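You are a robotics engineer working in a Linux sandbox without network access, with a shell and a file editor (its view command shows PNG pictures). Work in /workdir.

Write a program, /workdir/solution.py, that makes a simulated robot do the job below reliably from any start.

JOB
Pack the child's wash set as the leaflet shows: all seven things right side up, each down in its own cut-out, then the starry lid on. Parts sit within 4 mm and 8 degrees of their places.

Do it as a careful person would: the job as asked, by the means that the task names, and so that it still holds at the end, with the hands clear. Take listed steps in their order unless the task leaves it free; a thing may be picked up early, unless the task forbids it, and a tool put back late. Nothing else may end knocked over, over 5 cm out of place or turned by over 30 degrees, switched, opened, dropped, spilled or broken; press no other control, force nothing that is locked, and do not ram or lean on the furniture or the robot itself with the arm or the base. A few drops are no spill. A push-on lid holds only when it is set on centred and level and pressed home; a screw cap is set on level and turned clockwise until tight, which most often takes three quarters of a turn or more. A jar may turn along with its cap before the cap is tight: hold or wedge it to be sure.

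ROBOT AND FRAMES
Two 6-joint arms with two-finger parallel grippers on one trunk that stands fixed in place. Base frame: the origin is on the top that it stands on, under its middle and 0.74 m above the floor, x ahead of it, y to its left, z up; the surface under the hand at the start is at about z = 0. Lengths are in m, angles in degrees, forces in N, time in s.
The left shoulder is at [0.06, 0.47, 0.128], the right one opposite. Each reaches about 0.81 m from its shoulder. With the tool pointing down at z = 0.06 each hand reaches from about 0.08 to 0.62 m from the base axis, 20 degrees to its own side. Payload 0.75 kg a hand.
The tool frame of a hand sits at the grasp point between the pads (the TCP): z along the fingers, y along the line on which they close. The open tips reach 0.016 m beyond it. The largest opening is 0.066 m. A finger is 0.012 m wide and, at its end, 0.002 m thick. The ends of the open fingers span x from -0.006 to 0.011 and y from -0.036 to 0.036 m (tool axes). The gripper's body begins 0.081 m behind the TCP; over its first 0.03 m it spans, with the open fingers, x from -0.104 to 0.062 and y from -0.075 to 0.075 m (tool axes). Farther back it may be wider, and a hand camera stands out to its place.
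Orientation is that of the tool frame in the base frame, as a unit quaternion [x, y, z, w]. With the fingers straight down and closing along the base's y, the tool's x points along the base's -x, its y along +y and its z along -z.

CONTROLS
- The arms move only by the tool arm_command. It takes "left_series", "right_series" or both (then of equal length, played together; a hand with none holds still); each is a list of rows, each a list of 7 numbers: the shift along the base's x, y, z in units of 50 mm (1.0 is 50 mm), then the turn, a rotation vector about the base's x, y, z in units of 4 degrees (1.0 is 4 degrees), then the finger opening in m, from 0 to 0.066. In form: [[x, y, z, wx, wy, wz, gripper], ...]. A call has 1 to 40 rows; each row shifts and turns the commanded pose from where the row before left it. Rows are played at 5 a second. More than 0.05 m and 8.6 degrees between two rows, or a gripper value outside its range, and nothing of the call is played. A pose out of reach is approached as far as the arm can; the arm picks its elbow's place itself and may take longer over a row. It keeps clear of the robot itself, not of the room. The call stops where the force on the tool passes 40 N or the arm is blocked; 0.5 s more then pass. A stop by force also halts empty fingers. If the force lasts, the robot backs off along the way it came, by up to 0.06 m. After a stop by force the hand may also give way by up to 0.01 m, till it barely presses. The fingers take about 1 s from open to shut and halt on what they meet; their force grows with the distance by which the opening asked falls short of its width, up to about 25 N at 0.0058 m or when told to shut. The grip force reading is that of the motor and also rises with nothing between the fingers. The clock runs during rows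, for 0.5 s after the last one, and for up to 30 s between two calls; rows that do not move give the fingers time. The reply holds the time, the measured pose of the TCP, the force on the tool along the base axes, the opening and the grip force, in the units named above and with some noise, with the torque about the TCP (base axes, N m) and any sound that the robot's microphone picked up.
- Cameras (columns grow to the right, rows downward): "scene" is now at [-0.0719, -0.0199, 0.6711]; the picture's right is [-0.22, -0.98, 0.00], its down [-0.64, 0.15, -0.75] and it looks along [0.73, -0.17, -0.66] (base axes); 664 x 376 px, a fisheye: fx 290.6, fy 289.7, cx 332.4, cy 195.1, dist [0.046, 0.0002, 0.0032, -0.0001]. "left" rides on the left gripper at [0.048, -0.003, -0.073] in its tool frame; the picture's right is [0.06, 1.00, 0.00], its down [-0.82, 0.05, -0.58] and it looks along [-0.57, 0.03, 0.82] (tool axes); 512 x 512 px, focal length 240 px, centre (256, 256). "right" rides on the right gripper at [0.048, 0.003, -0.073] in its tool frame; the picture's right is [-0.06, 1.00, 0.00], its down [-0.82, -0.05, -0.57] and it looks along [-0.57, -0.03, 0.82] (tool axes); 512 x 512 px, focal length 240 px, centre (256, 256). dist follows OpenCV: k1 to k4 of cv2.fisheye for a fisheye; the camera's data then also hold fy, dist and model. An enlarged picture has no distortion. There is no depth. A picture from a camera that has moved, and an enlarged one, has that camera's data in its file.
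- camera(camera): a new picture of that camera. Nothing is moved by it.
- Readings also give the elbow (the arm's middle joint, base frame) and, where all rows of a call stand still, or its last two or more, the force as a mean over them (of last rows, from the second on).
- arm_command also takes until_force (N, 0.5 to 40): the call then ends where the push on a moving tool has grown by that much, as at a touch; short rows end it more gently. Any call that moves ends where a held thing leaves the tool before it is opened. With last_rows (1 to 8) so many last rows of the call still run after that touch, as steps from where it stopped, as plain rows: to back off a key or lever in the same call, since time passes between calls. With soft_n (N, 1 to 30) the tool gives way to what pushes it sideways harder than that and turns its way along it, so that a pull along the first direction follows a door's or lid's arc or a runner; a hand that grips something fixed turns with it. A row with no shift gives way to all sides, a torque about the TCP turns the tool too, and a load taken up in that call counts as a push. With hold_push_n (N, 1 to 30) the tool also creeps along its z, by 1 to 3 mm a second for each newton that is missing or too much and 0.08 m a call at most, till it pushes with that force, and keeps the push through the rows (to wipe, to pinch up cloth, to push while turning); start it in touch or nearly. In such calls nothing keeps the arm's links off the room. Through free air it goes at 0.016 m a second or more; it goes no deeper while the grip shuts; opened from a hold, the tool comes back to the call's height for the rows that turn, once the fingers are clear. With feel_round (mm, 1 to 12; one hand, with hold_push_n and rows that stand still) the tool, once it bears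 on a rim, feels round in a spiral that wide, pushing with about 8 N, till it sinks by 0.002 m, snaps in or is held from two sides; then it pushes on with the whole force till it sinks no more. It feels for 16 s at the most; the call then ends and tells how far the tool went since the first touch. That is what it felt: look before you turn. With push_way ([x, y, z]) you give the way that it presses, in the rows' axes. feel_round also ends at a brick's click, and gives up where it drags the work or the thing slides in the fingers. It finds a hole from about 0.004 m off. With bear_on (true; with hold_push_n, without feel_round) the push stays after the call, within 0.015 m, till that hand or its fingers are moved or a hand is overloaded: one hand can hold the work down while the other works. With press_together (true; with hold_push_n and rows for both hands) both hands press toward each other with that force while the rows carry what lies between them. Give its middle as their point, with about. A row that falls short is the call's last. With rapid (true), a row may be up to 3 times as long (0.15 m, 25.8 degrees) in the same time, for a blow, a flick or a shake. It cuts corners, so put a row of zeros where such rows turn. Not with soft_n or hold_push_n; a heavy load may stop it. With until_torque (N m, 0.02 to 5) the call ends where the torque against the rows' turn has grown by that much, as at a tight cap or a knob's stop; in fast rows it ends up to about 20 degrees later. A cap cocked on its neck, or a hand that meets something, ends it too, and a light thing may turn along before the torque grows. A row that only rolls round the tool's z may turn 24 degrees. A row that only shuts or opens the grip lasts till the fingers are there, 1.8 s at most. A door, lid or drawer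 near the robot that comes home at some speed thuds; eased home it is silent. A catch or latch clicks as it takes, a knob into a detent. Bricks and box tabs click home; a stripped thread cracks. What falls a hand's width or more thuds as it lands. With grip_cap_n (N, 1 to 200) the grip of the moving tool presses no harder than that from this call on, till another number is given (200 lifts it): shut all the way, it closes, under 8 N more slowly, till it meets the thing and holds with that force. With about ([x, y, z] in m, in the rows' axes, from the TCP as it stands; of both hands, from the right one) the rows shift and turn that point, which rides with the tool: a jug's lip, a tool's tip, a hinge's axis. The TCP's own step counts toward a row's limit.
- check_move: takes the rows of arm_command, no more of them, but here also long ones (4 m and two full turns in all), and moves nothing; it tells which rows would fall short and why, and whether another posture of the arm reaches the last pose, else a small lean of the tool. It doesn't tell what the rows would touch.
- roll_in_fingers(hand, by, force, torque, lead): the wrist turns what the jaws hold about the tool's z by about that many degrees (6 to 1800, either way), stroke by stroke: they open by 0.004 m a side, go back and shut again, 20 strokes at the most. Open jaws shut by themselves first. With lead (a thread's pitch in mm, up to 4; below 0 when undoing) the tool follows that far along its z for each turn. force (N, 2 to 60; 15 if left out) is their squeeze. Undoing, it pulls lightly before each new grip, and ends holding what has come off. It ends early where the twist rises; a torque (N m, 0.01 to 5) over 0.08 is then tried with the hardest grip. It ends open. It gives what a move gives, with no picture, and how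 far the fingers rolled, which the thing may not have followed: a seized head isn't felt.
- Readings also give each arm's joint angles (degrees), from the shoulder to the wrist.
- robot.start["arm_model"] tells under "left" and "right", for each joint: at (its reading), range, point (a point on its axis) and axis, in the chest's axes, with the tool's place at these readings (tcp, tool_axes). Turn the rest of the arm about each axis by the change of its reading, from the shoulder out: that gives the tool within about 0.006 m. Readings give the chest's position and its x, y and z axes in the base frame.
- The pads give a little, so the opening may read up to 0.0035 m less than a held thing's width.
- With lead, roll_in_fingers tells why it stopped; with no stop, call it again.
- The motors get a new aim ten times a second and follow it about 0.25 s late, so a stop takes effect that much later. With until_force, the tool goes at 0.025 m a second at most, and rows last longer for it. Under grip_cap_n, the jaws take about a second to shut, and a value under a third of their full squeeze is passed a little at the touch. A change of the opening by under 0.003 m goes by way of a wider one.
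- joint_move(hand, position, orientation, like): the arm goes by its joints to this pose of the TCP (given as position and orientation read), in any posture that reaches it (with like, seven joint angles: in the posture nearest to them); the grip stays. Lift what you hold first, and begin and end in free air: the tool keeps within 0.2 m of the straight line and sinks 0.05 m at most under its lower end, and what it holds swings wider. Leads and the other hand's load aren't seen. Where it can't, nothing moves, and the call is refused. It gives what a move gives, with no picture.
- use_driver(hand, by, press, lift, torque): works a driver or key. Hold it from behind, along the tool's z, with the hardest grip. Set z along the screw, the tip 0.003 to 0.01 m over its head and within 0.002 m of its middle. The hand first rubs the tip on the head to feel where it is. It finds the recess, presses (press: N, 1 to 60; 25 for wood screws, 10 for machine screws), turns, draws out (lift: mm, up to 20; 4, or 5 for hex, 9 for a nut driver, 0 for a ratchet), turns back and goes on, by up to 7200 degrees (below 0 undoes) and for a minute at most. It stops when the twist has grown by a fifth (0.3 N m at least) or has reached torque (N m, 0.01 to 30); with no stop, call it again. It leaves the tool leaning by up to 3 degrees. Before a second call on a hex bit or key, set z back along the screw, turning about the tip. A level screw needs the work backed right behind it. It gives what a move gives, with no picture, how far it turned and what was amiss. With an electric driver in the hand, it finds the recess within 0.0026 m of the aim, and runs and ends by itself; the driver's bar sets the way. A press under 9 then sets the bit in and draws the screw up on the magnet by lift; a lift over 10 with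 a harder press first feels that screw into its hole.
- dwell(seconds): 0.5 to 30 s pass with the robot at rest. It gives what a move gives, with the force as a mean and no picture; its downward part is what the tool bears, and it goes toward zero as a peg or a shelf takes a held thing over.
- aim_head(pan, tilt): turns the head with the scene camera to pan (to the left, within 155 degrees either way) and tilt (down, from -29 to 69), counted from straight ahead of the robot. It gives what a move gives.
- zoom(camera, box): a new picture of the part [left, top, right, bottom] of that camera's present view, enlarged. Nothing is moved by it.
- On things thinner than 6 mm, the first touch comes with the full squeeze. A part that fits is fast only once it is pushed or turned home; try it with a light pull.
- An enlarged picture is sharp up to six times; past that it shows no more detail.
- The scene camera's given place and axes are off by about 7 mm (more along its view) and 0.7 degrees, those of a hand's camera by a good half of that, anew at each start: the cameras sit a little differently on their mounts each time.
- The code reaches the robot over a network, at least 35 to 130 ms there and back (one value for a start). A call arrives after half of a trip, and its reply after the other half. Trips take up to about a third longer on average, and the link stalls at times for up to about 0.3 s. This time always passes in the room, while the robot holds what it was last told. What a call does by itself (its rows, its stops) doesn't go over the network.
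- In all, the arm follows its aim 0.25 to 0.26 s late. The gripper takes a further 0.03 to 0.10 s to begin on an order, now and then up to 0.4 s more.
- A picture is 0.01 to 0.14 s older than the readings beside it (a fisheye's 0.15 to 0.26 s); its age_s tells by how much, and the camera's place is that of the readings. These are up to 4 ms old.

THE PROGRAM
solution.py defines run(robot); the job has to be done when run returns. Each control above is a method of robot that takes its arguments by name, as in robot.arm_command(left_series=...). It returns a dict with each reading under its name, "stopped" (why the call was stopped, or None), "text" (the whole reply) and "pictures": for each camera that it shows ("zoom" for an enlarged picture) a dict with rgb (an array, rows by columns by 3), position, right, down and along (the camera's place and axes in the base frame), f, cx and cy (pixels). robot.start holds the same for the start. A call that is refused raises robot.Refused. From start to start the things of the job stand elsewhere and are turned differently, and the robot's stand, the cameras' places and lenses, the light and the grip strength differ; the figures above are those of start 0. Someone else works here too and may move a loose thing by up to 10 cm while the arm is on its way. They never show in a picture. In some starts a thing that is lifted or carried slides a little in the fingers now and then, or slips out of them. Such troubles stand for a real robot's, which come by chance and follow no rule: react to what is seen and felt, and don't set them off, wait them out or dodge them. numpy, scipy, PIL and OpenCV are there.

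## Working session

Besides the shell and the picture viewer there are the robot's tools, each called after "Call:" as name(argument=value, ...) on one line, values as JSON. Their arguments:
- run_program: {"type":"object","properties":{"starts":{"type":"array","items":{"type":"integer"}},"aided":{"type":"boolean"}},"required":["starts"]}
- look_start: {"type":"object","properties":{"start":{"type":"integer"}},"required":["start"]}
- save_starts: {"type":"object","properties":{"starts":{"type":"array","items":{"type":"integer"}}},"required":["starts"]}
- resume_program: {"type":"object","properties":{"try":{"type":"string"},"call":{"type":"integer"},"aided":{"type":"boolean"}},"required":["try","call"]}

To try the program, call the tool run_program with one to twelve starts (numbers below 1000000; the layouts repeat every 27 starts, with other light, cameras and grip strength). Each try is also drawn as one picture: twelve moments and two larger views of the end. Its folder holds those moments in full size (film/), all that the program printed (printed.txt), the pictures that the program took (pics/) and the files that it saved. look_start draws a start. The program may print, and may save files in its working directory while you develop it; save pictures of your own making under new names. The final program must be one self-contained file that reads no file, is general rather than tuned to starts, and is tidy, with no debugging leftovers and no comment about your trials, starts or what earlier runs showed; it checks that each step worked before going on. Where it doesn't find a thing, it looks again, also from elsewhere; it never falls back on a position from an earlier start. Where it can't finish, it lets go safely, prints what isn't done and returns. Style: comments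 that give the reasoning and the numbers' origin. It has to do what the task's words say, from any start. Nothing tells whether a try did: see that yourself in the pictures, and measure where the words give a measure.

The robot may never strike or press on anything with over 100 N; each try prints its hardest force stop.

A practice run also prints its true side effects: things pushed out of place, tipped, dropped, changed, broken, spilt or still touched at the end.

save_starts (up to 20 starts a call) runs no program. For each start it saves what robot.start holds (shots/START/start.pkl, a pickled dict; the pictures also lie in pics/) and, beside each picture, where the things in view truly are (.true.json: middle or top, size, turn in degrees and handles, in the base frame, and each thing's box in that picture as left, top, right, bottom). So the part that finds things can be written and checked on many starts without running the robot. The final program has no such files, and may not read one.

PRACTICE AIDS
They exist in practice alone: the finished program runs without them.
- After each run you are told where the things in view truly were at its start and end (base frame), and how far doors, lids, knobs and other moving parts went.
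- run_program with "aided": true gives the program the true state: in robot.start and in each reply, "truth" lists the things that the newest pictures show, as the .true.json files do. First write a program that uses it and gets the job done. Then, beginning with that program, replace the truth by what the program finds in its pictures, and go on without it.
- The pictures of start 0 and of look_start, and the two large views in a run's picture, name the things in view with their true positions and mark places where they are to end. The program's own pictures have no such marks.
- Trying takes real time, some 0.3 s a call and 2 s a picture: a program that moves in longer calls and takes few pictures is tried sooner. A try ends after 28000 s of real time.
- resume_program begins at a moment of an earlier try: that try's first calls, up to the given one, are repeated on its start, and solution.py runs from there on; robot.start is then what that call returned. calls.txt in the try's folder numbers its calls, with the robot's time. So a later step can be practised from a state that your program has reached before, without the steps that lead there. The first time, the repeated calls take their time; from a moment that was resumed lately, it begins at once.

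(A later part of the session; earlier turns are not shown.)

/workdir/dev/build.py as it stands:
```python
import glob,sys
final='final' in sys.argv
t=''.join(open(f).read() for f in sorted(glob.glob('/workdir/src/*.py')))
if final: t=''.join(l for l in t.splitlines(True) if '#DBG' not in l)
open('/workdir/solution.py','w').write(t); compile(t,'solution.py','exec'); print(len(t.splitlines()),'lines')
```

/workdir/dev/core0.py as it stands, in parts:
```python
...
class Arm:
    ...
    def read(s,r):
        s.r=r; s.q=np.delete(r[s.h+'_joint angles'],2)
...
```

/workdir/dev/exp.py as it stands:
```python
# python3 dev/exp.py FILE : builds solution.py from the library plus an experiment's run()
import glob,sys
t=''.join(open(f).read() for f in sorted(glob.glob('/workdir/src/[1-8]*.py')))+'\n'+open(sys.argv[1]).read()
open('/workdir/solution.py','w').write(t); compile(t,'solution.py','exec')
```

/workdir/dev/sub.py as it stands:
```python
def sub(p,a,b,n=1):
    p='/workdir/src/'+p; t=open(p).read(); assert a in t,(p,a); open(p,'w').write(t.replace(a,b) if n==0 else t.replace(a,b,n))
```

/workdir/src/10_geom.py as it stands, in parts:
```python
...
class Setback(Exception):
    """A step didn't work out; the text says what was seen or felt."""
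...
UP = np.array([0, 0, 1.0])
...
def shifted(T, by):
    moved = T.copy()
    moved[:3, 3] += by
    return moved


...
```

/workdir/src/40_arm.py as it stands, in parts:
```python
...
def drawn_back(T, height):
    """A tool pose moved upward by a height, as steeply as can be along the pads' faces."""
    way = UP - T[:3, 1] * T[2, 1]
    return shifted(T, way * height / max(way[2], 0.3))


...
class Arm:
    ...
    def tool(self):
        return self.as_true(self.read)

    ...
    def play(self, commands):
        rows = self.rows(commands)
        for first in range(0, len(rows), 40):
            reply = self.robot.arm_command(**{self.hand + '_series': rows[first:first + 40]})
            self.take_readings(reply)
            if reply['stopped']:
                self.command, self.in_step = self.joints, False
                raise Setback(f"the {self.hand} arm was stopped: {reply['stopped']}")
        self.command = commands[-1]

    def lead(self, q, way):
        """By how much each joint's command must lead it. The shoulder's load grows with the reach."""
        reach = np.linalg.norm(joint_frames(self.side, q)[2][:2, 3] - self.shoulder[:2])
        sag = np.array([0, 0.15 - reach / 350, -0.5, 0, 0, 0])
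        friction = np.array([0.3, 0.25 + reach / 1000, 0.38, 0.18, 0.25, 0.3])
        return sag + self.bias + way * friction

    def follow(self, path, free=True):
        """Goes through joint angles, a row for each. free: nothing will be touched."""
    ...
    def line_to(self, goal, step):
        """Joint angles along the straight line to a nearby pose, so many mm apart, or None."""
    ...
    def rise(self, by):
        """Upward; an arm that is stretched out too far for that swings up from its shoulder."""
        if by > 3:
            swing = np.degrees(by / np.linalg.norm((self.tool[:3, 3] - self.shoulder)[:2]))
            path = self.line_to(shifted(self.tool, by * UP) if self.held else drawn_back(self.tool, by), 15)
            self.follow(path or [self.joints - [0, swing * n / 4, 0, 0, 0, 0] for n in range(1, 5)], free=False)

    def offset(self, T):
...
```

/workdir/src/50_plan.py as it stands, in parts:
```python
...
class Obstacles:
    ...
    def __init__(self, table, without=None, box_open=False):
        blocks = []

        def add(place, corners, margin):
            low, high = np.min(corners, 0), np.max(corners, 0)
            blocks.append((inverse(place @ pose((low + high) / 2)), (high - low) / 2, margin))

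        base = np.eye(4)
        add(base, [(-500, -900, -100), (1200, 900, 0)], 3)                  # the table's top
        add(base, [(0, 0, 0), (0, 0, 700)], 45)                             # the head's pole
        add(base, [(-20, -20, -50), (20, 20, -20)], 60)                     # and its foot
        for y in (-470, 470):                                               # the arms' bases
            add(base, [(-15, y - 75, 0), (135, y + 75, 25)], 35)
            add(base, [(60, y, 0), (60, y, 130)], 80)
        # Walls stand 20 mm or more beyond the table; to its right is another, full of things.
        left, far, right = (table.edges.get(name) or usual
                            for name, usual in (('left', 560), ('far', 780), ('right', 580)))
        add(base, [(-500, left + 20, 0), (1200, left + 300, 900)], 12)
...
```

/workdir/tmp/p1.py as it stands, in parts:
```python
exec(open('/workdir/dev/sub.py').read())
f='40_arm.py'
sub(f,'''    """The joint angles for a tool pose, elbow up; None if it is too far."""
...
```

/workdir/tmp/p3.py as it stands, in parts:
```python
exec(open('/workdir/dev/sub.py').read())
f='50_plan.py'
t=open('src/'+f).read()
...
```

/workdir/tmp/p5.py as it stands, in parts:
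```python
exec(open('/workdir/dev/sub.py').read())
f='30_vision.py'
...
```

Call:
resume_program(try="024_start12", call=106, aided=true)

```text
start 12: the program crashed; ended at 234 s after 0 calls; force stops 0; side effects: none; picture: runs/025_start12/film.png
truly, at the start (base frame, m): wash set box middle [0.329, -0.028, 0.024], turned -105.0 degrees; toothbrush carton middle [0.526, -0.022, 0.011], turned -86.0 degrees; balm tin middle [0.433, 0.418, 0.011], turned -67.0 degrees; tooth gel carton middle [0.547, 0.378, 0.013], turned 68.0 degrees; travel shampoo middle [0.454, 0.315, 0.013], turned 87.0 degrees; honey soap carton middle [0.34, 0.309, 0.012], turned -83.0 degrees; cream tin middle [0.492, 0.204, 0.012], turned -49.0 degrees; bath boat middle [0.131, 0.223, 0.02], turned 80.0 degrees; starry lid middle [0.36, -0.389, 0.024], turned -56.0 degrees; wash set leaflet middle [0.66, -0.011, 0.133], turned -91.0 degrees
truly, at the end (base frame, m): wash set box middle [0.329, -0.028, 0.024], turned -105.0 degrees; toothbrush carton middle [0.48, -0.064, 0.011], turned -96.0 degrees; balm tin middle [0.433, 0.418, 0.011], turned -67.0 degrees; tooth gel carton middle [0.547, 0.378, 0.013], turned 68.0 degrees; travel shampoo middle [0.454, 0.315, 0.013], turned 87.0 degrees; honey soap carton middle [0.34, 0.309, 0.012], turned -83.0 degrees; cream tin middle [0.492, 0.204, 0.012], turned -49.0 degrees; bath boat middle [0.131, 0.223, 0.02], turned 80.0 degrees; starry lid middle [0.36, -0.389, 0.024], turned -56.0 degrees
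time_s: 233.8
left_position: [0.2958, 0.3802, 0.3014]
left_orientation: [-0.004, 1.0, -0.002, 0.0]
left_ft_force: [0.2, 0.0, 0.3]
left_mean force: [-0.05, 0.03, -0.1]
left_torque: [0.0, 0.0, -0.01]
left_opening: 0.0663
left_grasp_force: 0.0
left_joint angles: [20.7, -18.7, 0.0, 95.2, 0.2, 103.4, 21.2]
left_elbow: [0.024, 0.4848, 0.432]
right_position: [0.127, -0.1498, 0.0322]
right_orientation: [0.635, -0.601, 0.364, -0.32]
right_ft_force: [-1.3, -6.9, 10.6]
right_mean force: [-0.01, -6.16, 8.37]
right_torque: [0.07, 0.04, 0.04]
right_opening: 0.0307
right_grasp_force: 0.0
right_joint angles: 
Traceback (most recent call last):
  File "solution.py", line 2186, in run
    arm=Arm(robot,'right'); arm.asked=32.4
  File "solution.py", line 1071, in __init__
    self.mount = inverse(self.read) @ camera_pose(robot.start['pictures'][hand])
                                                  ~~~~~~~~~~~~~~~~~~~~~~~^^^^^^
KeyError: 'right'
```

```bash
cd /workdir && cat > tmp/e6.py <<'EOF'
def run(robot):
    def show(r): print(r['stopped'], r['right_position'], r['right_ft_force'], [l for l in r['text'].split('\n') if not l.startswith(('left_','right_','chest','head','time_s','truth'))], [k for k in r if not k.startswith(('left_','right_'))])
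    rows=[[-73/6/50,0,50/6/50,0,0,0,0.0324]]*6
    print(robot.check_move(right_series=rows))
    show(robot.arm_command(right_series=rows))
    show(robot.arm_command(right_series=[[0,0,0,0,0,0,0.0324]]*3))
    show(robot.arm_command(right_series=[[0,0,0.2,0,0,0,0.0324]]*3))
EOF
python3 dev/exp.py tmp/e6.py
```

```text
(no output)
```

Call:
resume_program(try="024_start12", call=106, aided=true)

```text
start 12: the program ran to its end; ended at 237 s after 4 calls; force stops 0; side effects: none; picture: runs/026_start12/film.png
truly, at the start (base frame, m): wash set box middle [0.329, -0.028, 0.024], turned -105.0 degrees; toothbrush carton middle [0.526, -0.022, 0.011], turned -86.0 degrees; balm tin middle [0.433, 0.418, 0.011], turned -67.0 degrees; tooth gel carton middle [0.547, 0.378, 0.013], turned 68.0 degrees; travel shampoo middle [0.454, 0.315, 0.013], turned 87.0 degrees; honey soap carton middle [0.34, 0.309, 0.012], turned -83.0 degrees; cream tin middle [0.492, 0.204, 0.012], turned -49.0 degrees; bath boat middle [0.131, 0.223, 0.02], turned 80.0 degrees; starry lid middle [0.36, -0.389, 0.024], turned -56.0 degrees; wash set leaflet middle [0.66, -0.011, 0.133], turned -91.0 degrees
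truly, at the end (base frame, m): wash set box middle [0.329, -0.028, 0.024], turned -105.0 degrees; toothbrush carton middle [0.48, -0.064, 0.011], turned -96.0 degrees; balm tin middle [0.433, 0.418, 0.011], turned -67.0 degrees; tooth gel carton middle [0.547, 0.378, 0.013], turned 68.0 degrees; travel shampoo middle [0.454, 0.315, 0.013], turned 87.0 degrees; honey soap carton middle [0.34, 0.309, 0.012], turned -83.0 degrees; cream tin middle [0.492, 0.204, 0.012], turned -49.0 degrees; bath boat middle [0.131, 0.223, 0.02], turned 80.0 degrees; starry lid middle [0.36, -0.389, 0.024], turned -56.0 degrees
ht hand would fall short': "row 1, 2, 3, 4, 5, 6 (row 1: the arm would meet the robot's body; short by 0.012 m and 0.0 degrees; another posture of the arm reaches the last pose)", 'truth': [{'name': 'wash set box', 'centre': [0.329, -0.028, 0.024], 'size': [0.266, 0.201, 0.048], 'yaw': -105.0, 'tilt': 0, 'foot_top_z': [0.0, 0.048]}, {'name': 'toothbrush carton', 'centre': [0.48, -0.064, 0.011], 'size': [0.16, 0.022, 0.022], 'yaw': -96.0, 'tilt': 0, 'foot_top_z': [0.0, 0.022]}, {'name': 'balm tin', 'centre': [0.433, 0.418, 0.011], 'size': [0.034, 0.034, 0.022], 'yaw': -67.0, 'tilt': 0, 'foot_top_z': [0.0, 0.022]}, {'name': 'tooth gel carton', 'centre': [0.547, 0.378, 0.013], 'size': [0.108, 0.03, 0.026], 'yaw': 68.0, 'tilt': 0, 'foot_top_z': [0.0, 0.026]}, {'name': 'travel shampoo', 'centre': [0.454, 0.315, 0.013], 'size': [0.096, 0.04, 0.026], 'yaw': 87.0, 'tilt': 0, 'foot_top_z': [0.0, 0.026]}, {'name': 'honey soap carton', 'centre': [0.34, 0.309, 0.012], 'size': [0.062, 0.044, 0.024], 'yaw': -83.0, 'tilt': 0, 'foot_top_z': [0.0, 0.024]}, {'name': 'cream tin', 'centre': [0.492, 0.204, 0.012], 'size': [0.048, 0.048, 0.024], 'yaw': -49.0, 'tilt': 0, 'foot_top_z':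 [0.0, 0.024]}, {'name': 'bath boat', 'centre': [0.131, 0.223, 0.02], 'size': [0.062, 0.036, 0.039], 'yaw': 80.0, 'tilt': 0, 'foot_top_z': [0.0, 0.039]}, {'name': 'starry lid', 'centre': [0.36, -0.389, 0.024], 'size': [0.275, 0.21, 0.047], 'yaw': -56.0, 'tilt': 0, 'foot_top_z': [0.0, 0.047]}], 'pictures': {}}
None [0.1271, -0.1499, 0.0323] [1.8, -6.6, 7.9] ["right hand out of reach, approached as far as the arm can: row 1 (row 1: the arm would meet the robot's body; short by 0.013 m and 0.0 degrees)", "right joints allow a turn about the tool's z of: [120.0, 0.0]"] ['stopped', 'text', 'time_s', 'right hand out of reach, approached as far as the arm can', "right joints allow a turn about the tool's z of", 'chest position', 'chest axes', 'head pan, tilt', 'truth', 'pictures']
None [0.1272, -0.1499, 0.0323] [1.9, -7.0, 7.9] ["right joints allow a turn about the tool's z of: [120.0, 0.0]"] ['stopped', 'text', 'time_s', "right joints allow a turn about the tool's z of", 'chest position', 'chest axes', 'head pan, tilt', 'truth', 'pictures']
None [0.1251, -0.1506, 0.0534] [1.0, 0.0, -4.4] ["right joints allow a turn about the tool's z of: [130.0, -220.0]"] ['stopped', 'text', 'time_s', "right joints allow a turn about the tool's z of", 'chest position', 'chest axes', 'head pan, tilt', 'truth', 'pictures']
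```

```bash
cd /workdir && python3 - <<'EOF'
exec(open('/workdir/dev/sub.py').read())
sub('40_arm.py', '''            if reply['stopped']:
                self.command, self.in_step = self.joints, False
                raise Setback(f"the {self.hand} arm was stopped: {reply['stopped']}")
        self.command = commands[-1]
''', '''            if reply['stopped']:
                self.command, self.in_step = self.joints, False
                raise Setback(f"the {self.hand} arm was stopped: {reply['stopped']}")
            if 'out of reach' in reply['text']:     # the commanded pose has then stayed behind too
                self.command, self.in_step = self.joints + self.lead(self.joints, 0), False
                return
        self.command = commands[-1]
''')
sub('40_arm.py', '''        """Upward; an arm that is stretched out too far for that swings up from its shoulder."""
        if by > 3:
            swing = np.degrees(by / np.linalg.norm((self.tool[:3, 3] - self.shoulder)[:2]))
            path = self.line_to(shifted(self.tool, by * UP) if self.held else drawn_back(self.tool, by), 15)
            self.follow(path or [self.joints - [0, swing * n / 4, 0, 0, 0, 0] for n in range(1, 5)], free=False)
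''', '''        """Upward; an arm that can't go straight up swings up from its shoulder."""
        goal = shifted(self.tool, by * UP) if self.held else drawn_back(self.tool, by)
        path = by > 3 and self.line_to(goal, 15)
        if path:
            self.follow(path, free=False)
        left = (goal - self.tool)[2, 3]
        if left > (20 if path else 3):
            swing = np.degrees(left / np.linalg.norm((self.tool[:3, 3] - self.shoulder)[:2]))
            self.follow([self.joints - [0, swing * n / 4, 0, 0, 0, 0] for n in range(1, 5)], free=False)
''')
sub('50_plan.py', '''add(base, [(0, 0, 0), (0, 0, 700)], 45) ''', '''add(base, [(0, 0, 0), (0, 0, 700)], 58) ''')
EOF
python3 dev/build.py; echo ---1; grep -v -E "settle|travel|lined|search (box|lid|cream|bath|sham|balm)" runs/024_start1/log.txt | awk '$1>190 && $1<760' | cut -c1-170 | grep -v -E "held|track|  box " | head -60;  echo ---5; grep -v -E "settle|travel|lined|search (box|lid)" runs/024_start5/log.txt | awk '$1>330' | cut -c1-170 | head -30
```

```text
2198 lines
---1
 194.2 sight tooth gel carton 0.62 0.56 35 [10.5 -19.2 34.4 -10.7 -109.4 -16.6]
 194.2 MOVE tooth gel carton left 0.52 True lean 16.03 opening 48 goal [231.8 -15.3 5.0 0.0 0.0 6.9]
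 211.6 sight tooth gel carton 0.55 0.67 83 [-38.1 7.1 6.7 7.0 46.2 8.1]
 211.6 MOVE tooth gel carton left 0.60 True lean 22.22 opening 48 goal [231.8 -15.3 5.0 0.0 0.0 6.9]
 223.1 sight tooth gel carton 0.63 0.99 91 [24.2 -5.2 -24.7 -14.4 -24.0 -3.2]
 223.1 SETBACK I can't make out how the tooth gel carton lies
 237.2 search tooth gel carton 0.63 0.70 107 [448.3 176.5 26.8] -48.83 tilt 88.07
 237.2 search soap carton 0.55 0.77 118 [313.0 190.5 11.9] 99.10 tilt 0.26
 237.2 MOVE tooth gel carton left 4.84 False lean 49.99 opening 48 goal [180.0 200.0 0.0 0.0 0.0 60.0]
 260.1 sight tooth gel carton 0.62 0.56 35 [10.6 -18.3 33.5 -10.8 -110.3 -16.7]
 260.1 MOVE tooth gel carton left 0.52 True lean 16.05 opening 48 goal [231.8 -15.3 5.0 0.0 0.0 6.9]
 276.6 sight tooth gel carton 0.56 0.70 87 [-38.1 6.7 6.5 7.1 46.2 8.0]
 276.6 MOVE tooth gel carton left 0.60 True lean 22.18 opening 48 goal [231.8 -15.3 5.0 0.0 0.0 6.9]
 289.3 sight tooth gel carton 0.68 0.96 88 [24.0 -5.4 -23.9 -15.0 -23.4 -3.2]
 289.3 SETBACK I can't make out how the tooth gel carton lies
 295.3 search tooth gel carton 0.63 0.70 107 [449.1 175.9 24.8] -54.93 tilt 85.72
 295.3 search soap carton 0.55 0.76 117 [312.9 190.5 12.0] 99.03 tilt 0.26
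 295.3 MOVE tooth gel carton left 4.64 False lean 49.99 opening 48 goal [180.0 200.0 0.0 0.0 0.0 60.0]
 312.7 sight tooth gel carton 0.62 0.56 36 [10.3 -18.9 33.3 -11.0 -108.2 -16.2]
 312.7 MOVE tooth gel carton left 0.53 True lean 16.52 opening 48 goal [231.8 -15.3 5.0 0.0 0.0 6.9]
 328.6 sight tooth gel carton 0.54 0.70 91 [-35.3 7.2 3.9 6.5 50.2 8.1]
 328.6 MOVE tooth gel carton left 1.21 False lean 21.76 opening 48 goal [180.0 200.0 0.0 -0.0 -0.0 -90.0]
 348.0 sight tooth gel carton 0.70 0.76 115 [8.4 0.2 -4.4 4.1 2.4 2.3]
 355.7 gripped tooth gel carton 0.00 [0.5 -1.3 -0.6 -0.2 -0.1 -0.1]
 355.7 SETBACK the fingers closed to 0 mm on the tooth gel carton
 363.9 search tooth gel carton 0.58 0.72 156 [464.3 172.3 13.7] -127.11 tilt 0.82
 363.9 search soap carton 0.55 0.78 120 [313.0 190.5 11.9] 99.11 tilt 0.25
 363.9 MOVE tooth gel carton left 4.98 True lean 23.31 opening 34 goal [231.7 -15.3 5.0 0.0 0.0 6.9]
 401.6 sight tooth gel carton 0.74 0.80 79 [0.4 0.0 2.3 0.7 -0.9 0.3]
 407.2 gripped tooth gel carton 28.70 [0.6 -0.7 1.3 -0.5 -0.1 -0.3]
 415.2 box sight 0.00 0.95 196 [2.3 1.3 -1.1 -0.5 -0.8 0.1]
 417.1 box 0.96 139 [0.2 0.6 -0.0 0.1 -0.1 0.1]
 422.6 box 0.93 138 [-0.2 -0.2 0.4 -0.0 -0.0 0.1]
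 424.7 box 0.83 134 [0.0 0.4 -0.1 0.2 -0.1 0.1]
 424.7   lowered 3.36 [0.4 -0.1 1.3 2.9 1.4 0.0] [-2.4, 11.0, 1.1]
 429.3 box sight 0.00 0.79 220 [0.1 -3.6 -0.2 -0.1 0.1 0.2]
 429.3 seat tooth gel carton 0.92 91 [0.6 0.3 -1.3 0.8 -0.2 -0.3]
 435.2 search soap carton 0.55 0.77 118 [312.9 190.5 11.9] 99.04 tilt 0.25
 435.2 MOVE shampoo left 0.39 True lean 8.06 opening 58 goal [356.6 -10.6 5.0 0.0 0.0 7.2]
 442.8 sight shampoo 0.77 0.92 136 [2.0 -0.0 -0.2 0.3 0.5 1.1]
 448.9 gripped shampoo 39.10 [0.6 -0.6 0.5 0.5 -0.9 -0.0]
 456.1 box sight 0.00 0.99 149 [2.1 1.2 -1.2 -0.2 -0.6 0.2]
 461.8 box 1.00 110 [-0.2 0.1 0.5 0.1 -0.2 0.2]
 464.1 box 0.99 75 [-0.1 0.3 -0.3 0.2 -0.0 -0.0]
 464.1   lowered 3.28 [0.2 -0.4 1.3 1.9 1.5 -0.1] [-5.8, 13.5, -0.4]
 468.6 box sight 0.00 1.00 174 [0.7 -0.3 0.2 -0.0 0.2 -0.4]
 468.6 seat shampoo 0.89 131 [0.7 -0.4 -1.4 1.5 0.6 0.0]
 473.7 search soap carton 0.58 0.77 118 [313.0 190.5 11.9] 99.04 tilt 0.24
 473.7 MOVE soap carton left 2.39 True lean 16.24 opening 62 goal [218.6 -86.5 5.0 0.0 0.0 7.1]
 480.3 sight soap carton 0.75 0.89 74 [-1.1 -0.3 -0.2 -0.8 0.2 0.4]
 488.2 gripped soap carton 43.20 [-0.2 0.4 -0.4 -0.6 0.2 -0.0]
 494.5 DROP soap carton [([0.322, 0.112, 0.032], 61)]
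 494.5 SETBACK dropped
 502.8 search soap carton 0.41 0.53 92 [273.2 38.8 47.3] -67.92 tilt 89.49
 502.8 MOVE soap carton left 4.25 False lean 45.00 opening 62 goal [300.0 160.0 0.0 0.0 0.0 0.0]
 527.2 sight soap carton None
 527.2 SETBACK the soap carton isn't where it was
 537.7 search soap carton 0.41 0.52 91 [273.3 38.8 47.2] -67.86 tilt 89.46
 537.7 MOVE soap carton left 4.38 False lean 45.00 opening 62 goal [300.0 160.0 0.0 0.0 0.0 180.0]
 561.1 sight soap carton None
---5
 335.0 sight bath boat 0.88 0.99 112 [-1.7 -1.6 -0.3 0.1 0.3 -0.1]
 336.9 track bath boat 1.00 113 [0.9 -0.0 0.6 0.4 -0.5 -0.0]
 338.8 track bath boat 0.79 84 [0.2 0.1 0.0 -0.3 -0.1 0.3]
 340.4 gripped bath boat 34.90 [-0.4 0.5 -1.0 -0.3 -0.0 0.4]
 342.6 held bath boat 0.86 74 [1.0 -0.4 1.6 -1.1 -3.5 0.1] 34.90
 349.2 DROP bath boat [([0.299, 0.1, 0.02], 143)]
 349.2 SETBACK dropped
 355.8 search bath boat 0.89 0.90 75 [292.0 108.0 26.5] 177.06 tilt 143.19
 355.8 MOVE bath boat left 19.14 False lean 17.15 opening 56 goal [299.0 250.9 29.7 20.0 141.5 -85.0]
 381.0 sight bath boat 0.94 0.84 91 [0.4 1.4 0.3 0.8 0.2 0.5]
 381.0 box sight 0.00 0.96 152 [0.4 -1.0 -0.2 -0.3 -0.1 -0.2]
 381.0 seat bath boat 0.82 89 [1.8 -8.0 30.3 -144.2 11.4 19.8]
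 386.2 track bath boat 0.98 106 [-0.2 -0.1 0.1 -0.7 0.1 -0.1]
 388.0 track bath boat 1.00 74 [-0.4 -0.1 0.1 0.5 -0.1 -0.1]
 389.7 gripped bath boat 39.30 [-0.4 -0.2 -0.8 0.3 0.3 0.1]
 391.8 held bath boat 0.56 25 [0.6 -0.8 1.8 -0.2 2.9 -1.5] 37.70
 396.5 held bath boat 0.62 28 [-0.0 -0.7 -0.1 -0.1 0.8 -1.4] 37.70
 401.4   down 8.00 -1.06
 403.0   down 2.00 -0.69
 404.5   down -4.00 2.67
 406.6   down -10.00 7.60
 414.0 search bath boat 0.82 0.98 59 [310.3 250.8 17.0] 173.86 tilt 90.17
 414.0 MOVE bath boat left 8.47 False lean 0.17 opening 57 goal [300.0 246.9 10.1 0.0 -52.6 172.1]
 426.1 sight bath boat 0.90 0.76 79 [0.1 0.1 24.9 -179.9 -0.6 0.8]
 426.1 MOVE bath boat left 8.47 False lean 0.07 opening 57 goal [300.0 227.8 18.0 0.0 127.3 127.3]
 433.6 sight bath boat 0.94 0.87 62 [0.1 -4.1 -0.1 -0.1 0.4 0.1]
 435.6 track bath boat 0.89 63 [-0.5 1.7 -0.2 -0.1 0.1 0.4]
 437.2 track bath boat 0.30 21 [-0.1 0.3 -0.2 -0.2 0.5 0.2]
 438.9 gripped bath boat 40.40 [-0.5 0.1 0.8 -0.0 -0.1 -0.0]
 441.0 held bath boat 0.15 9 [-0.1 0.4 -0.0 0.0 0.1 0.2] 40.40
```

```bash
cd /workdir; wc -l src/*.py; cat src/00* 2>/dev/null; ls src dev tmp | head -80; cat src/10_geom.py src/11_debug.py
```

```text
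   128 src/10_geom.py
    11 src/11_debug.py
   142 src/20_shapes.py
   153 src/25_models.py
   287 src/30_vision.py
   270 src/35_scene.py
   293 src/40_arm.py
   389 src/50_plan.py
   516 src/60_job.py
     9 src/90_run.py
  2198 total
dev:
base.py
build.py
core0.py
exp.py
kin.py
lib.py
mont.py
runlib.py
stat.py
sub.py
v.py
vv.py

src:
10_geom.py
11_debug.py
20_shapes.py
25_models.py
30_vision.py
35_scene.py
40_arm.py
50_plan.py
60_job.py
90_run.py

tmp:
60_job_old.py
a.png
ana.py
b.png
boxP.pkl
boxfit.py
cal.pkl
col.py
d1.py
d2.py
d3.py
d4.py
d5.py
drops.pkl
e1.py
e2.py
e3.py
e4.py
e5.py
e6.py
e7.py
f1.py
f2.py
f3.py
f4.py
f5.py
g1.py
g2.py
g3.py
g4.py
g5.py
g6.py
g7.py
g8.py
h1.py
h2.py
k1.py
k2.py
m0.png
m1.png
m1.py
m2.png
m2.py
m3.py
m4.py
m5.py
m6.py
o1
o1.txt
o2
o2.txt
p.py
p1.py
from collections import Counter
from contextlib import suppress
from functools import cached_property, lru_cache
from itertools import product

import cv2
import numpy as np
from scipy.spatial.transform import Rotation


class Setback(Exception):
    """A step didn't work out; the text says what was seen or felt."""


# --------------------------------------------------------------------------------------
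# Poses: 4 x 4 matrices. Lengths are in mm and angles in degrees throughout.
# --------------------------------------------------------------------------------------

UP = np.array([0, 0, 1.0])


def pose(place=(0, 0, 0), rx=0.0, ry=0.0, rz=0.0):
    """Turned about x, then y, then z, and put at a place."""
    angles = np.radians([rx, ry, rz])
    (ca, cb, cc), (sa, sb, sc) = np.cos(angles), np.sin(angles)
    return np.array([[cc * cb, cc * sb * sa - sc * ca, cc * sb * ca + sc * sa, place[0]],
                     [sc * cb, sc * sb * sa + cc * ca, sc * sb * ca - cc * sa, place[1]],
                     [-sb, cb * sa, cb * ca, place[2]],
                     [0, 0, 0, 1.0]])


def inverse(T):
    back = np.eye(4)
    back[:3, :3] = T[:3, :3].T
    back[:3, 3] = -T[:3, :3].T @ T[:3, 3]
    return back


def apply(T, points):
    return np.asarray(points) @ T[:3, :3].T + T[:3, 3]


def shifted(T, by):
    moved = T.copy()
    moved[:3, 3] += by
    return moved


def rotation(vector):
    T = np.eye(4)
    T[:3, :3] = cv2.Rodrigues(np.radians(vector))[0]
    return T


def from_step(step):
    """The pose for a step of six numbers: shift, then rotation vector."""
    return shifted(rotation(step[3:6]), step[:3])


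def to_step(T):
    return np.r_[T[:3, 3], Rotation.from_matrix(T[:3, :3]).as_rotvec(degrees=True)]


def spread_about(T, spread):
    """The covariance of steps that spread along and about the axes of the pose T."""
    axes = T[:3, :3]
    slopes = np.block([[axes, np.radians(np.cross(T[:3, 3], axes.T)).T], [np.zeros((3, 3)), axes]])
    return slopes @ np.diag(np.square(spread)) @ slopes.T


def yaw_of(T):
    return np.degrees(np.arctan2(T[1, 0], T[0, 0]))


def tilt_of(T):
    return np.degrees(np.arccos(np.clip(T[2, 2], -1, 1)))


def lean_of(tool):
    return 180 - tilt_of(tool)


def wrap(angle):
    return (angle + 180) % 360 - 180


def unit(v):
    return v / (np.linalg.norm(v, axis=-1, keepdims=True) + 1e-12)


def rectangle(length, width, x=0.0, y=0.0):
    return np.array([[-1, -1], [1, -1], [1, 1], [-1, 1]]) * [length / 2, width / 2] + [x, y]


def circle(diameter, x=0.0, y=0.0, sides=32):
    """A polygon whose flats lie on the circle."""
    a = (np.arange(sides) + 0.5) * 2 * np.pi / sides
    return np.c_[np.cos(a), np.sin(a)] * diameter / 2 / np.cos(np.pi / sides) + [x, y]


def mirrored(half):
    """The outline of which the half with y < 0 is given, from -x to +x."""
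    half = np.array(half, float)
    return np.vstack([half, half[::-1] * [1, -1]])


def at_height(outline, z):
    return np.c_[outline, np.full(len(outline), float(z))]


def side_normals(outline):
    """Outward normals of the sides of an anticlockwise outline."""
    along = unit(np.roll(outline, -1, 0) - outline)
    return np.c_[along[:, 1], -along[:, 0]]


def grown(outline, by):
    after = side_normals(outline)
    before = np.roll(after, 1, 0)
    return outline + by * (after + before) / (1 + (after * before).sum(1))[:, None]


def sample_lines(starts, ends, spacing):
    """Points spread over straight lines, their directions, and the line that each is on."""
    counts = np.maximum(1, (np.linalg.norm(ends - starts, axis=1) / spacing).astype(int))
    line = np.repeat(np.arange(len(starts)), counts)
    part = np.concatenate([(np.arange(n) + 1) / (n + 1) for n in counts])[:, None]
    return starts[line] + (ends - starts)[line] * part, unit(ends - starts)[line], line
import itertools, pickle, time  #DBG
np.set_printoptions(precision=2, suppress=True, linewidth=220)  #DBG
COUNTER = itertools.count(); FITS = []; LOG = []; CLOCK = [0.0]; MOVES = []; LOCATES = []  #DBG
def fmt(x): return '%.2f' % x if isinstance(x, (float, np.floating)) else ' '.join(map(fmt, x)) if isinstance(x, tuple) else '[' + ' '.join('%.1f' % v for v in x) + ']' if isinstance(x, np.ndarray) else str(x)  #DBG
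def note(*a): LOG.append('%6.1f ' % CLOCK[0] + fmt(a))  #DBG
def dbg_fit(shape, p, guess, spread, reaches, hidden, start, r, draw):  #DBG
    if getattr(p, 'draw', None) is not None: p.draw.append(draw)  #DBG
    FITS.append(dict(name=shape.name, index=p.index, place=p.place.copy(), gain=p.gain, guess=guess, spread=spread, reaches=reaches, start=start, t=CLOCK[0], cuts=[t.name for t in getattr(shape, 'cut_outs', ())],  #DBG
                     hidden=cv2.imencode('.png', hidden)[1], result=r.place, share=r.share, hits=r.hits, draw=draw))  #DBG
def dbg_save():  #DBG
    open('log.txt', 'w').write('\n'.join(LOG) + '\n'); pickle.dump((FITS, MOVES, LOCATES), open('fits.pkl', 'wb'))  #DBG
```

```bash
cd /workdir; cat src/20_shapes.py src/25_models.py
```

```text
# --------------------------------------------------------------------------------------
# Shapes. Each is known to the cameras by the borders of its own colour. A border is given
# as points, the directions along it, and the directions in which the colour ends.
# --------------------------------------------------------------------------------------

class Solid:
    """An upright convex prism with rounded edges."""

    def __init__(self, outline, low, high, rounding=0.0, glossy=False, spacing=2.5):
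        self.outline, self.low, self.high = outline, low, high
        self.rounding, self.glossy = rounding, glossy
        self.corners = np.vstack([at_height(outline, low), at_height(outline, high)])
        core, n = grown(outline, -rounding), len(outline)
        foot, top = at_height(core, low + rounding), at_height(core, high - rounding)
        self.normals = np.vstack([at_height(side_normals(outline), 0), [0, 0, -1], [0, 0, 1]])
        self.offsets = np.r_[(self.normals[:n, :2] * outline).sum(1), -low, high]
        side = np.arange(n)
        faces = np.c_[np.r_[side, side, side], np.r_[[n] * n, [n + 1] * n, np.roll(side, 1)]]
        self.points, self.along, line = sample_lines(
            np.vstack([foot, top, foot]),
            np.vstack([np.roll(foot, -1, 0), np.roll(top, -1, 0), top]), spacing)
        self.faces = faces[line]

    def silhouette(self, eye):
        """The edges between a face that the eye sees and one that it doesn't.

        A glossy side that is only grazed mirrors the table, so its top edge counts as well.
        """
        lit = unit(eye - self.points)[:, None] @ self.normals[self.faces].transpose(0, 2, 1)
        seen, grazed = lit[:, 0] > 0, lit[:, 0] < 0.25
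        on = seen[:, 0] != seen[:, 1]
        if self.glossy:
            on |= seen.all(1) & (grazed[:, 0] != grazed[:, 1])
        points, along = self.points[on], self.along[on]
        out = unit(np.cross(along, points - eye))
        averted = self.normals[self.faces[np.arange(len(on)), lit[:, 0].argmin(1)]][on]
        out *= np.sign((out * averted).sum(1))[:, None]
        return points + self.rounding * out, along, out

    def covers(self, points, eye, margin=0.0):
        """Which of the points lie behind this solid as the eye sees them."""
        start = points @ self.normals.T - self.offsets - margin
        rate = (eye - points) @ self.normals.T
        cut = -start / np.where(abs(rate) < 1e-9, 1e-9, rate)
        enter = np.where(rate < 0, cut, 0).max(1)
        leave = np.where(rate >= 0, cut, 1).min(1)
        return np.maximum(enter, 0) < np.minimum(leave, 1)


def flat_border(outline, z, spacing, closed=True):
    """The border along a level outline that has the colour on its left."""
    corners = at_height(outline, z)
    count = len(corners) - (not closed)
    points, along, _ = sample_lines(corners[:count], np.roll(corners, -1, 0)[:count], spacing)
    return points, along, np.cross(along, [0, 0, 1.0])


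def joined(borders):
    return tuple(np.vstack(column) for column in zip(*borders))


def some(border, keep):
    return tuple(column[keep] for column in border)


def block_round(shape, place, margin):
    """Points that enclose a shape at its place with a margin to all sides."""
    low, high = shape.corners.min(0), shape.corners.max(0)
    outline = rectangle(*shape.size[:2], *(low + high)[:2] / 2)
    corners = apply(place, np.vstack([at_height(outline, 0), at_height(outline, high[2])]))
    return (corners[:, None] + at_height(circle(2 * margin, sides=8), 0)).reshape(-1, 3)


def lowest(shape, place):
    return apply(place, shape.corners)[:, 2].min()


class Print:
    """An area on a face that lacks the colour. The face is given by a pose with z outward.

    edge: the only part of the outline that borders on the colour, if not all of it does.
    """

    def __init__(self, face, outline, edge=None, spacing=2.5):
        self.corners, self.normal = apply(face, at_height(outline, 0)), face[:3, 2]
        points, along, out = flat_border(outline[::-1] if edge is None else edge, 0, spacing, edge is None)
        self.border = apply(face, points), along @ face[:3, :3].T, out @ face[:3, :3].T

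    def faces(self, eye):
        return unit(eye - self.corners[0]) @ self.normal > 0.25


class Thing:
    """A thing made of solids, with its origin under its middle and its length along x.

    The first solid is its coloured body; the others are pale.
    turns: how often in a full turn it fits its place.
    grip: (x, z, width): the fingertips' place on it, and its width there.
    plain: a test, given the eye, for the points of its silhouettes where its colour ends.
    words: points on its top that have a tint of its colour, unlike those opposite them.
    """

    def __init__(self, name, colour, solids, turns, grip, prints=(), plain=None, words=None):
        self.name, self.colour, self.solids, self.turns = name, colour, solids, turns
        self.grip_x, self.grip_z, self.width = grip
        self.prints, self.plain, self.words = prints, plain, words
        self.corners = np.vstack([solid.corners for solid in solids])
        self.size = np.ptp(self.corners, axis=0)
        self.top = solids[0].high
        self.radius = np.linalg.norm(self.corners[:, :2], axis=1).max()
        low, high = solids[0].corners.min(0), solids[0].corners.max(0)
        self.middle = np.array([(low[0] + high[0]) / 2, 0, self.top / 2])     # of its body

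    def turned(self, **angles):
        """Its pose in its own frame after a turn about its middle."""
        return pose(self.middle, **angles) @ pose(-self.middle)

    def borders(self, eye):
        body, found = self.solids[0], []
        for solid in self.solids:
            points, along, out = solid.silhouette(eye)
            keep = self.plain(points, eye) if self.plain else np.ones(len(points), bool)
            others = [other for other in self.solids[1:] if other is not solid]
            if solid is not body:       # a pale part shows where it stands before the body
                behind = eye + (points + 2 * out - eye) * 3
                keep &= body.covers(behind, eye) & ~body.covers(points, eye, 0.5)
                for other in others:
                    keep &= ~other.covers(behind, eye)
                out = -out
            found.append(some((points, along, out), keep))
        found = joined(found + [area.border for area in self.prints if area.faces(eye)])
        for other in self.solids[1:]:
            found = some(found, ~other.covers(found[0], eye, -0.8))
        return found

    def patches(self, eye):
        """Convex patches, back to front, that make its picture: (corners, coloured)."""
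        solids = sorted(self.solids, key=lambda s: -np.linalg.norm(s.corners.mean(0) - eye))
        return ([(solid.corners, solid is self.solids[0]) for solid in solids]
                + [(area.corners, False) for area in self.prints if area.faces(eye)])


class Box:
    """The box: 266 x 201 x 48 with 3 mm walls; its insert lies between 5 and 15 mm up."""

    name, colour, turns, words = 'box', 'teal', 1, None
    FLOOR, INSERT, RIM = 5.0, 15.0, 48.0
    OUTER, INNER = rectangle(266, 201), rectangle(260, 195)

    def __init__(self, cut_outs):
        self.cut_outs = cut_outs        # thing: outline, for those that are still empty
        self.solids = [Solid(self.OUTER, 0, self.RIM, spacing=5)]
        self.corners, self.top, self.radius = self.solids[0].corners, self.INSERT, 167.0
        self.size = np.ptp(self.corners, axis=0)
        self.lips = {thing: (flat_border(outline, self.INSERT, 3), flat_border(outline, self.FLOOR, 3))
                     for thing, outline in cut_outs.items()}
        self.seam = flat_border(self.INNER[::-1], self.INSERT, 5)
        self.rim = flat_border(self.INNER[::-1], self.RIM, 5)
        self.walls = [Solid(rectangle(*((3, 201) if x else (266, 3)), 131.5 * x, 99 * y), 0, self.RIM, spacing=99)
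                      for x, y in ((1, 0), (-1, 0), (0, 1), (0, -1))]

    def borders(self, eye):
        def passes(border, z, outline):
            """Whether the line of sight to each point is inside the outline at that height."""
            points = border[0]
            crossing = points + (eye - points) * (z - points[:, 2:]) / (eye[2] - points[:, 2:])
            outline = outline.astype(np.float32)
            return np.array([cv2.pointPolygonTest(outline, (x, y), True) > 0.7 for x, y, _ in crossing])

        # A cut-out's teal floor ends at the lip on the near side, at the wall's foot on the far.
        within = [self.seam]
        for thing, outline in self.cut_outs.items():
            lip, foot = self.lips[thing]
            within += [some(lip, passes(lip, self.FLOOR, outline)),
                       some(foot, passes(foot, self.INSERT, outline))]
        within = joined(within)
        return joined([some(within, passes(within, self.RIM, self.INNER)),
                       some(self.rim, passes(self.rim, self.INSERT, grown(self.INNER, -2))),
                       self.solids[0].silhouette(eye)])

    def patches(self, eye):
        patches = [(self.corners, True), (at_height(self.INNER, self.INSERT), False)]
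        patches += [(at_height(grown(outline, -2), 10), True) for outline in self.cut_outs.values()]
        for corner, following in zip(self.OUTER, np.roll(self.OUTER, -1, 0)):
            wall = np.array([corner, following])
            patches.append((np.vstack([at_height(wall, self.INSERT), at_height(wall, self.RIM)]), True))
        return patches


class Fingers:
    """The straight edges near the fingertips, in the tool frame, as the hand's camera sees them."""

    name, colour = 'fingers', 'dark'
    TIP = np.array([2.5, 0.0, 16.0])    # midway between the middles of the two tips

    def __init__(self, opening):
        self.opening = opening

    def section(self, back, side):
        """A finger's corners so far behind its tip: a 10 x 1.8 mm end that widens as a wedge."""
        near, far = 5 + 0.2 * back, -5 - 0.367 * back
        inner, outer = 0.103 * back - 0.13, 1.64 + 0.443 * back
        corners = np.array([[near, inner, -back], [near, outer, -back],
                            [far, outer, -back], [far, inner, -back]])
        return (corners + [0, self.opening / 2, 0]) * [1, side, 1] + self.TIP

    def borders(self, eye):
        lines = []
        for side in (-1, 1):
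            tip = self.section(0, side)
            lines += [(self.section(20, side)[1], tip[1], [1, 0, 0]), (tip[0], tip[3], [0, -side, 0]),
                      (tip[3], self.section(35, side)[3], [0, -side, 0])]
        starts, ends, outs = np.array(lines).transpose(1, 0, 2)
        points, along, line = sample_lines(starts, ends, 1.2)
        return points, along, outs[line]


# The set, as measured in close pictures. The tips grip 11 mm up, so that they stay just
# above the insert when a thing is down in its 10 mm deep cut-out.
ROUND = 24      # a round thing is tried at this many turns


def carton(name, colour, length, width, height):
    """Along one edge of its top runs a band three waves long; each long side has a bar code.

    Below the band, the colour shows only where that side is well in view.
    """
    x = np.linspace(-length / 2, length / 2, 37)[1:-1]
    wave = np.c_[x, -width * (0.361 + 0.052 * np.sin(6 * np.pi * (x / length + 0.5)))]
    prints = [Print(pose((0, 0, height)), rectangle(length, 0.14 * width, 0, -0.43 * width), wave)]
    prints += [Print(pose(rz=end) @ pose((0, -width / 2, 0), rx=90),
                     rectangle(0.293 * length, 0.62 * height, 0.306 * length, 0.49 * height), spacing=1.5)
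               for end in (0, 180)]

    def plain(points, eye):
        below_band = (points[:, 2] < height - 2) & (unit(eye)[1] < -0.3)
        return (points[:, 1] > -0.28 * width) | below_band | (unit(eye)[2] < 0.25)

    body = Solid(rectangle(length, width), 0, height, 1.3, glossy=True)
    return Thing(name, colour, [body], 2, (0, 11, width), prints, plain)


def tin(name, colour, diameter, height):
    """A coloured cap, 9 mm deep, on a pale pot."""
    return Thing(name, colour, [Solid(circle(diameter), height - 9, height, 1.3),
                                Solid(circle(diameter - 2, sides=12), 0, height - 9)],
                 ROUND, (0, 11, diameter), plain=lambda p, eye: p[:, 2] > height - 9.5)


def shampoo():
    """Its cap is as pale as the table, but the label's upper line of words is green."""
    label = Print(pose((0, 0, 26)), rectangle(59.3, 26.7, -9.9))
    words = at_height(np.mgrid[-34:15:1.5, 1:9:1].reshape(2, -1).T, 26)
    return Thing('shampoo', 'green', [Solid(rectangle(76.2, 40, -9.9), 0, 26, 6, glossy=True),
                                      Solid(rectangle(20, 24, 38), 2, 24)],
                 1, (-8, 11, 40), [label], lambda p, eye: (p[:, 0] < 20) | (abs(p[:, 1]) > 14), words)


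def boat():
    """Hull, cabin and funnel."""
    return Thing('bath boat', 'red',
                 [Solid(mirrored([(-31, -18), (11, -18), (31, -4)]), 0, 24.5, 2.5, glossy=True),
                  Solid(rectangle(25.7, 22, -11.2), 23, 32, 1.5),
                  Solid(circle(10, -11.2, 0, 12), 32, 39, 1)], 1, (-7, 11, 36))


def starry_lid():
    """A 21 mm deep lid with a round knob. The dots among its stars serve as marks."""
    dots = [(-128.9, 51.5, 5.4), (-123.1, -89.8, 6.1), (-116.2, -30.6, 7.1), (-103.8, -6.2, 6.7),
            (-92.8, -22.7, 6.9), (-72.7, 83.2, 5.9), (-61.1, -17.3, 7.0), (-39.3, 87.5, 7.1),
            (-24.6, 97.1, 5.7), (-22.9, -44.5, 5.7), (-2.8, -76.6, 6.2), (-1.6, 85.4, 5.1),
            (12.0, -85.0, 6.6), (51.9, 7.3, 5.9), (55.2, 74.4, 6.7), (65.4, -20.1, 7.6),
            (82.9, -55.8, 5.0), (121.8, 99.4, 6.6)]
    return Thing('lid', 'teal', [Solid(rectangle(275, 210), 0, 21, 0.5, spacing=5),
                                 Solid(circle(29, sides=12), 21, 47)], 1, (0, 29, 29),
                 [Print(pose((0, 0, 21)), circle(d, x, y, 8), spacing=5) for x, y, d in dots],
                 lambda p, eye: np.hypot(p[:, 0], p[:, 1]) > 30)


# The leaflet's order: each thing, the middle of its cut-out in the box, and that cut-out's
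# outline, which leaves 1.5 mm all round.
STEPS = [(carton('toothbrush carton', 'orange', 160, 22, 22), (-33, 67), rectangle(163, 25)),
         (tin('balm tin', 'pink', 34, 22), (94, 63), circle(37, sides=16)),
         (carton('tooth gel carton', 'blue', 108, 30, 26), (-60, 14), rectangle(111, 33)),
         (shampoo(), (64, 6), mirrored([(-49.5, -21.5), (29.5, -21.5), (29.5, -13.5), (49.5, -13.5)])),
         (carton('soap carton', 'yellow', 62, 44, 24), (-82, -52), rectangle(65, 47)),
         (tin('cream tin', 'purple', 48, 24), (-3, -52), circle(51, sides=16)),
         (boat(), (77, -55), mirrored([(-32.5, -19.5), (11.5, -19.5), (32.5, -4.8)]))]
THINGS = [thing for thing, _, _ in STEPS]
CUT_OUTS = {thing: outline + middle for thing, middle, outline in STEPS}
LID = starry_lid()
HOMES = {thing: pose((*middle, Box.FLOOR)) for thing, middle, _ in STEPS}
HOMES[LID] = pose((0, 0, Box.RIM - 18))     # its 3 mm top rests on the rim
```

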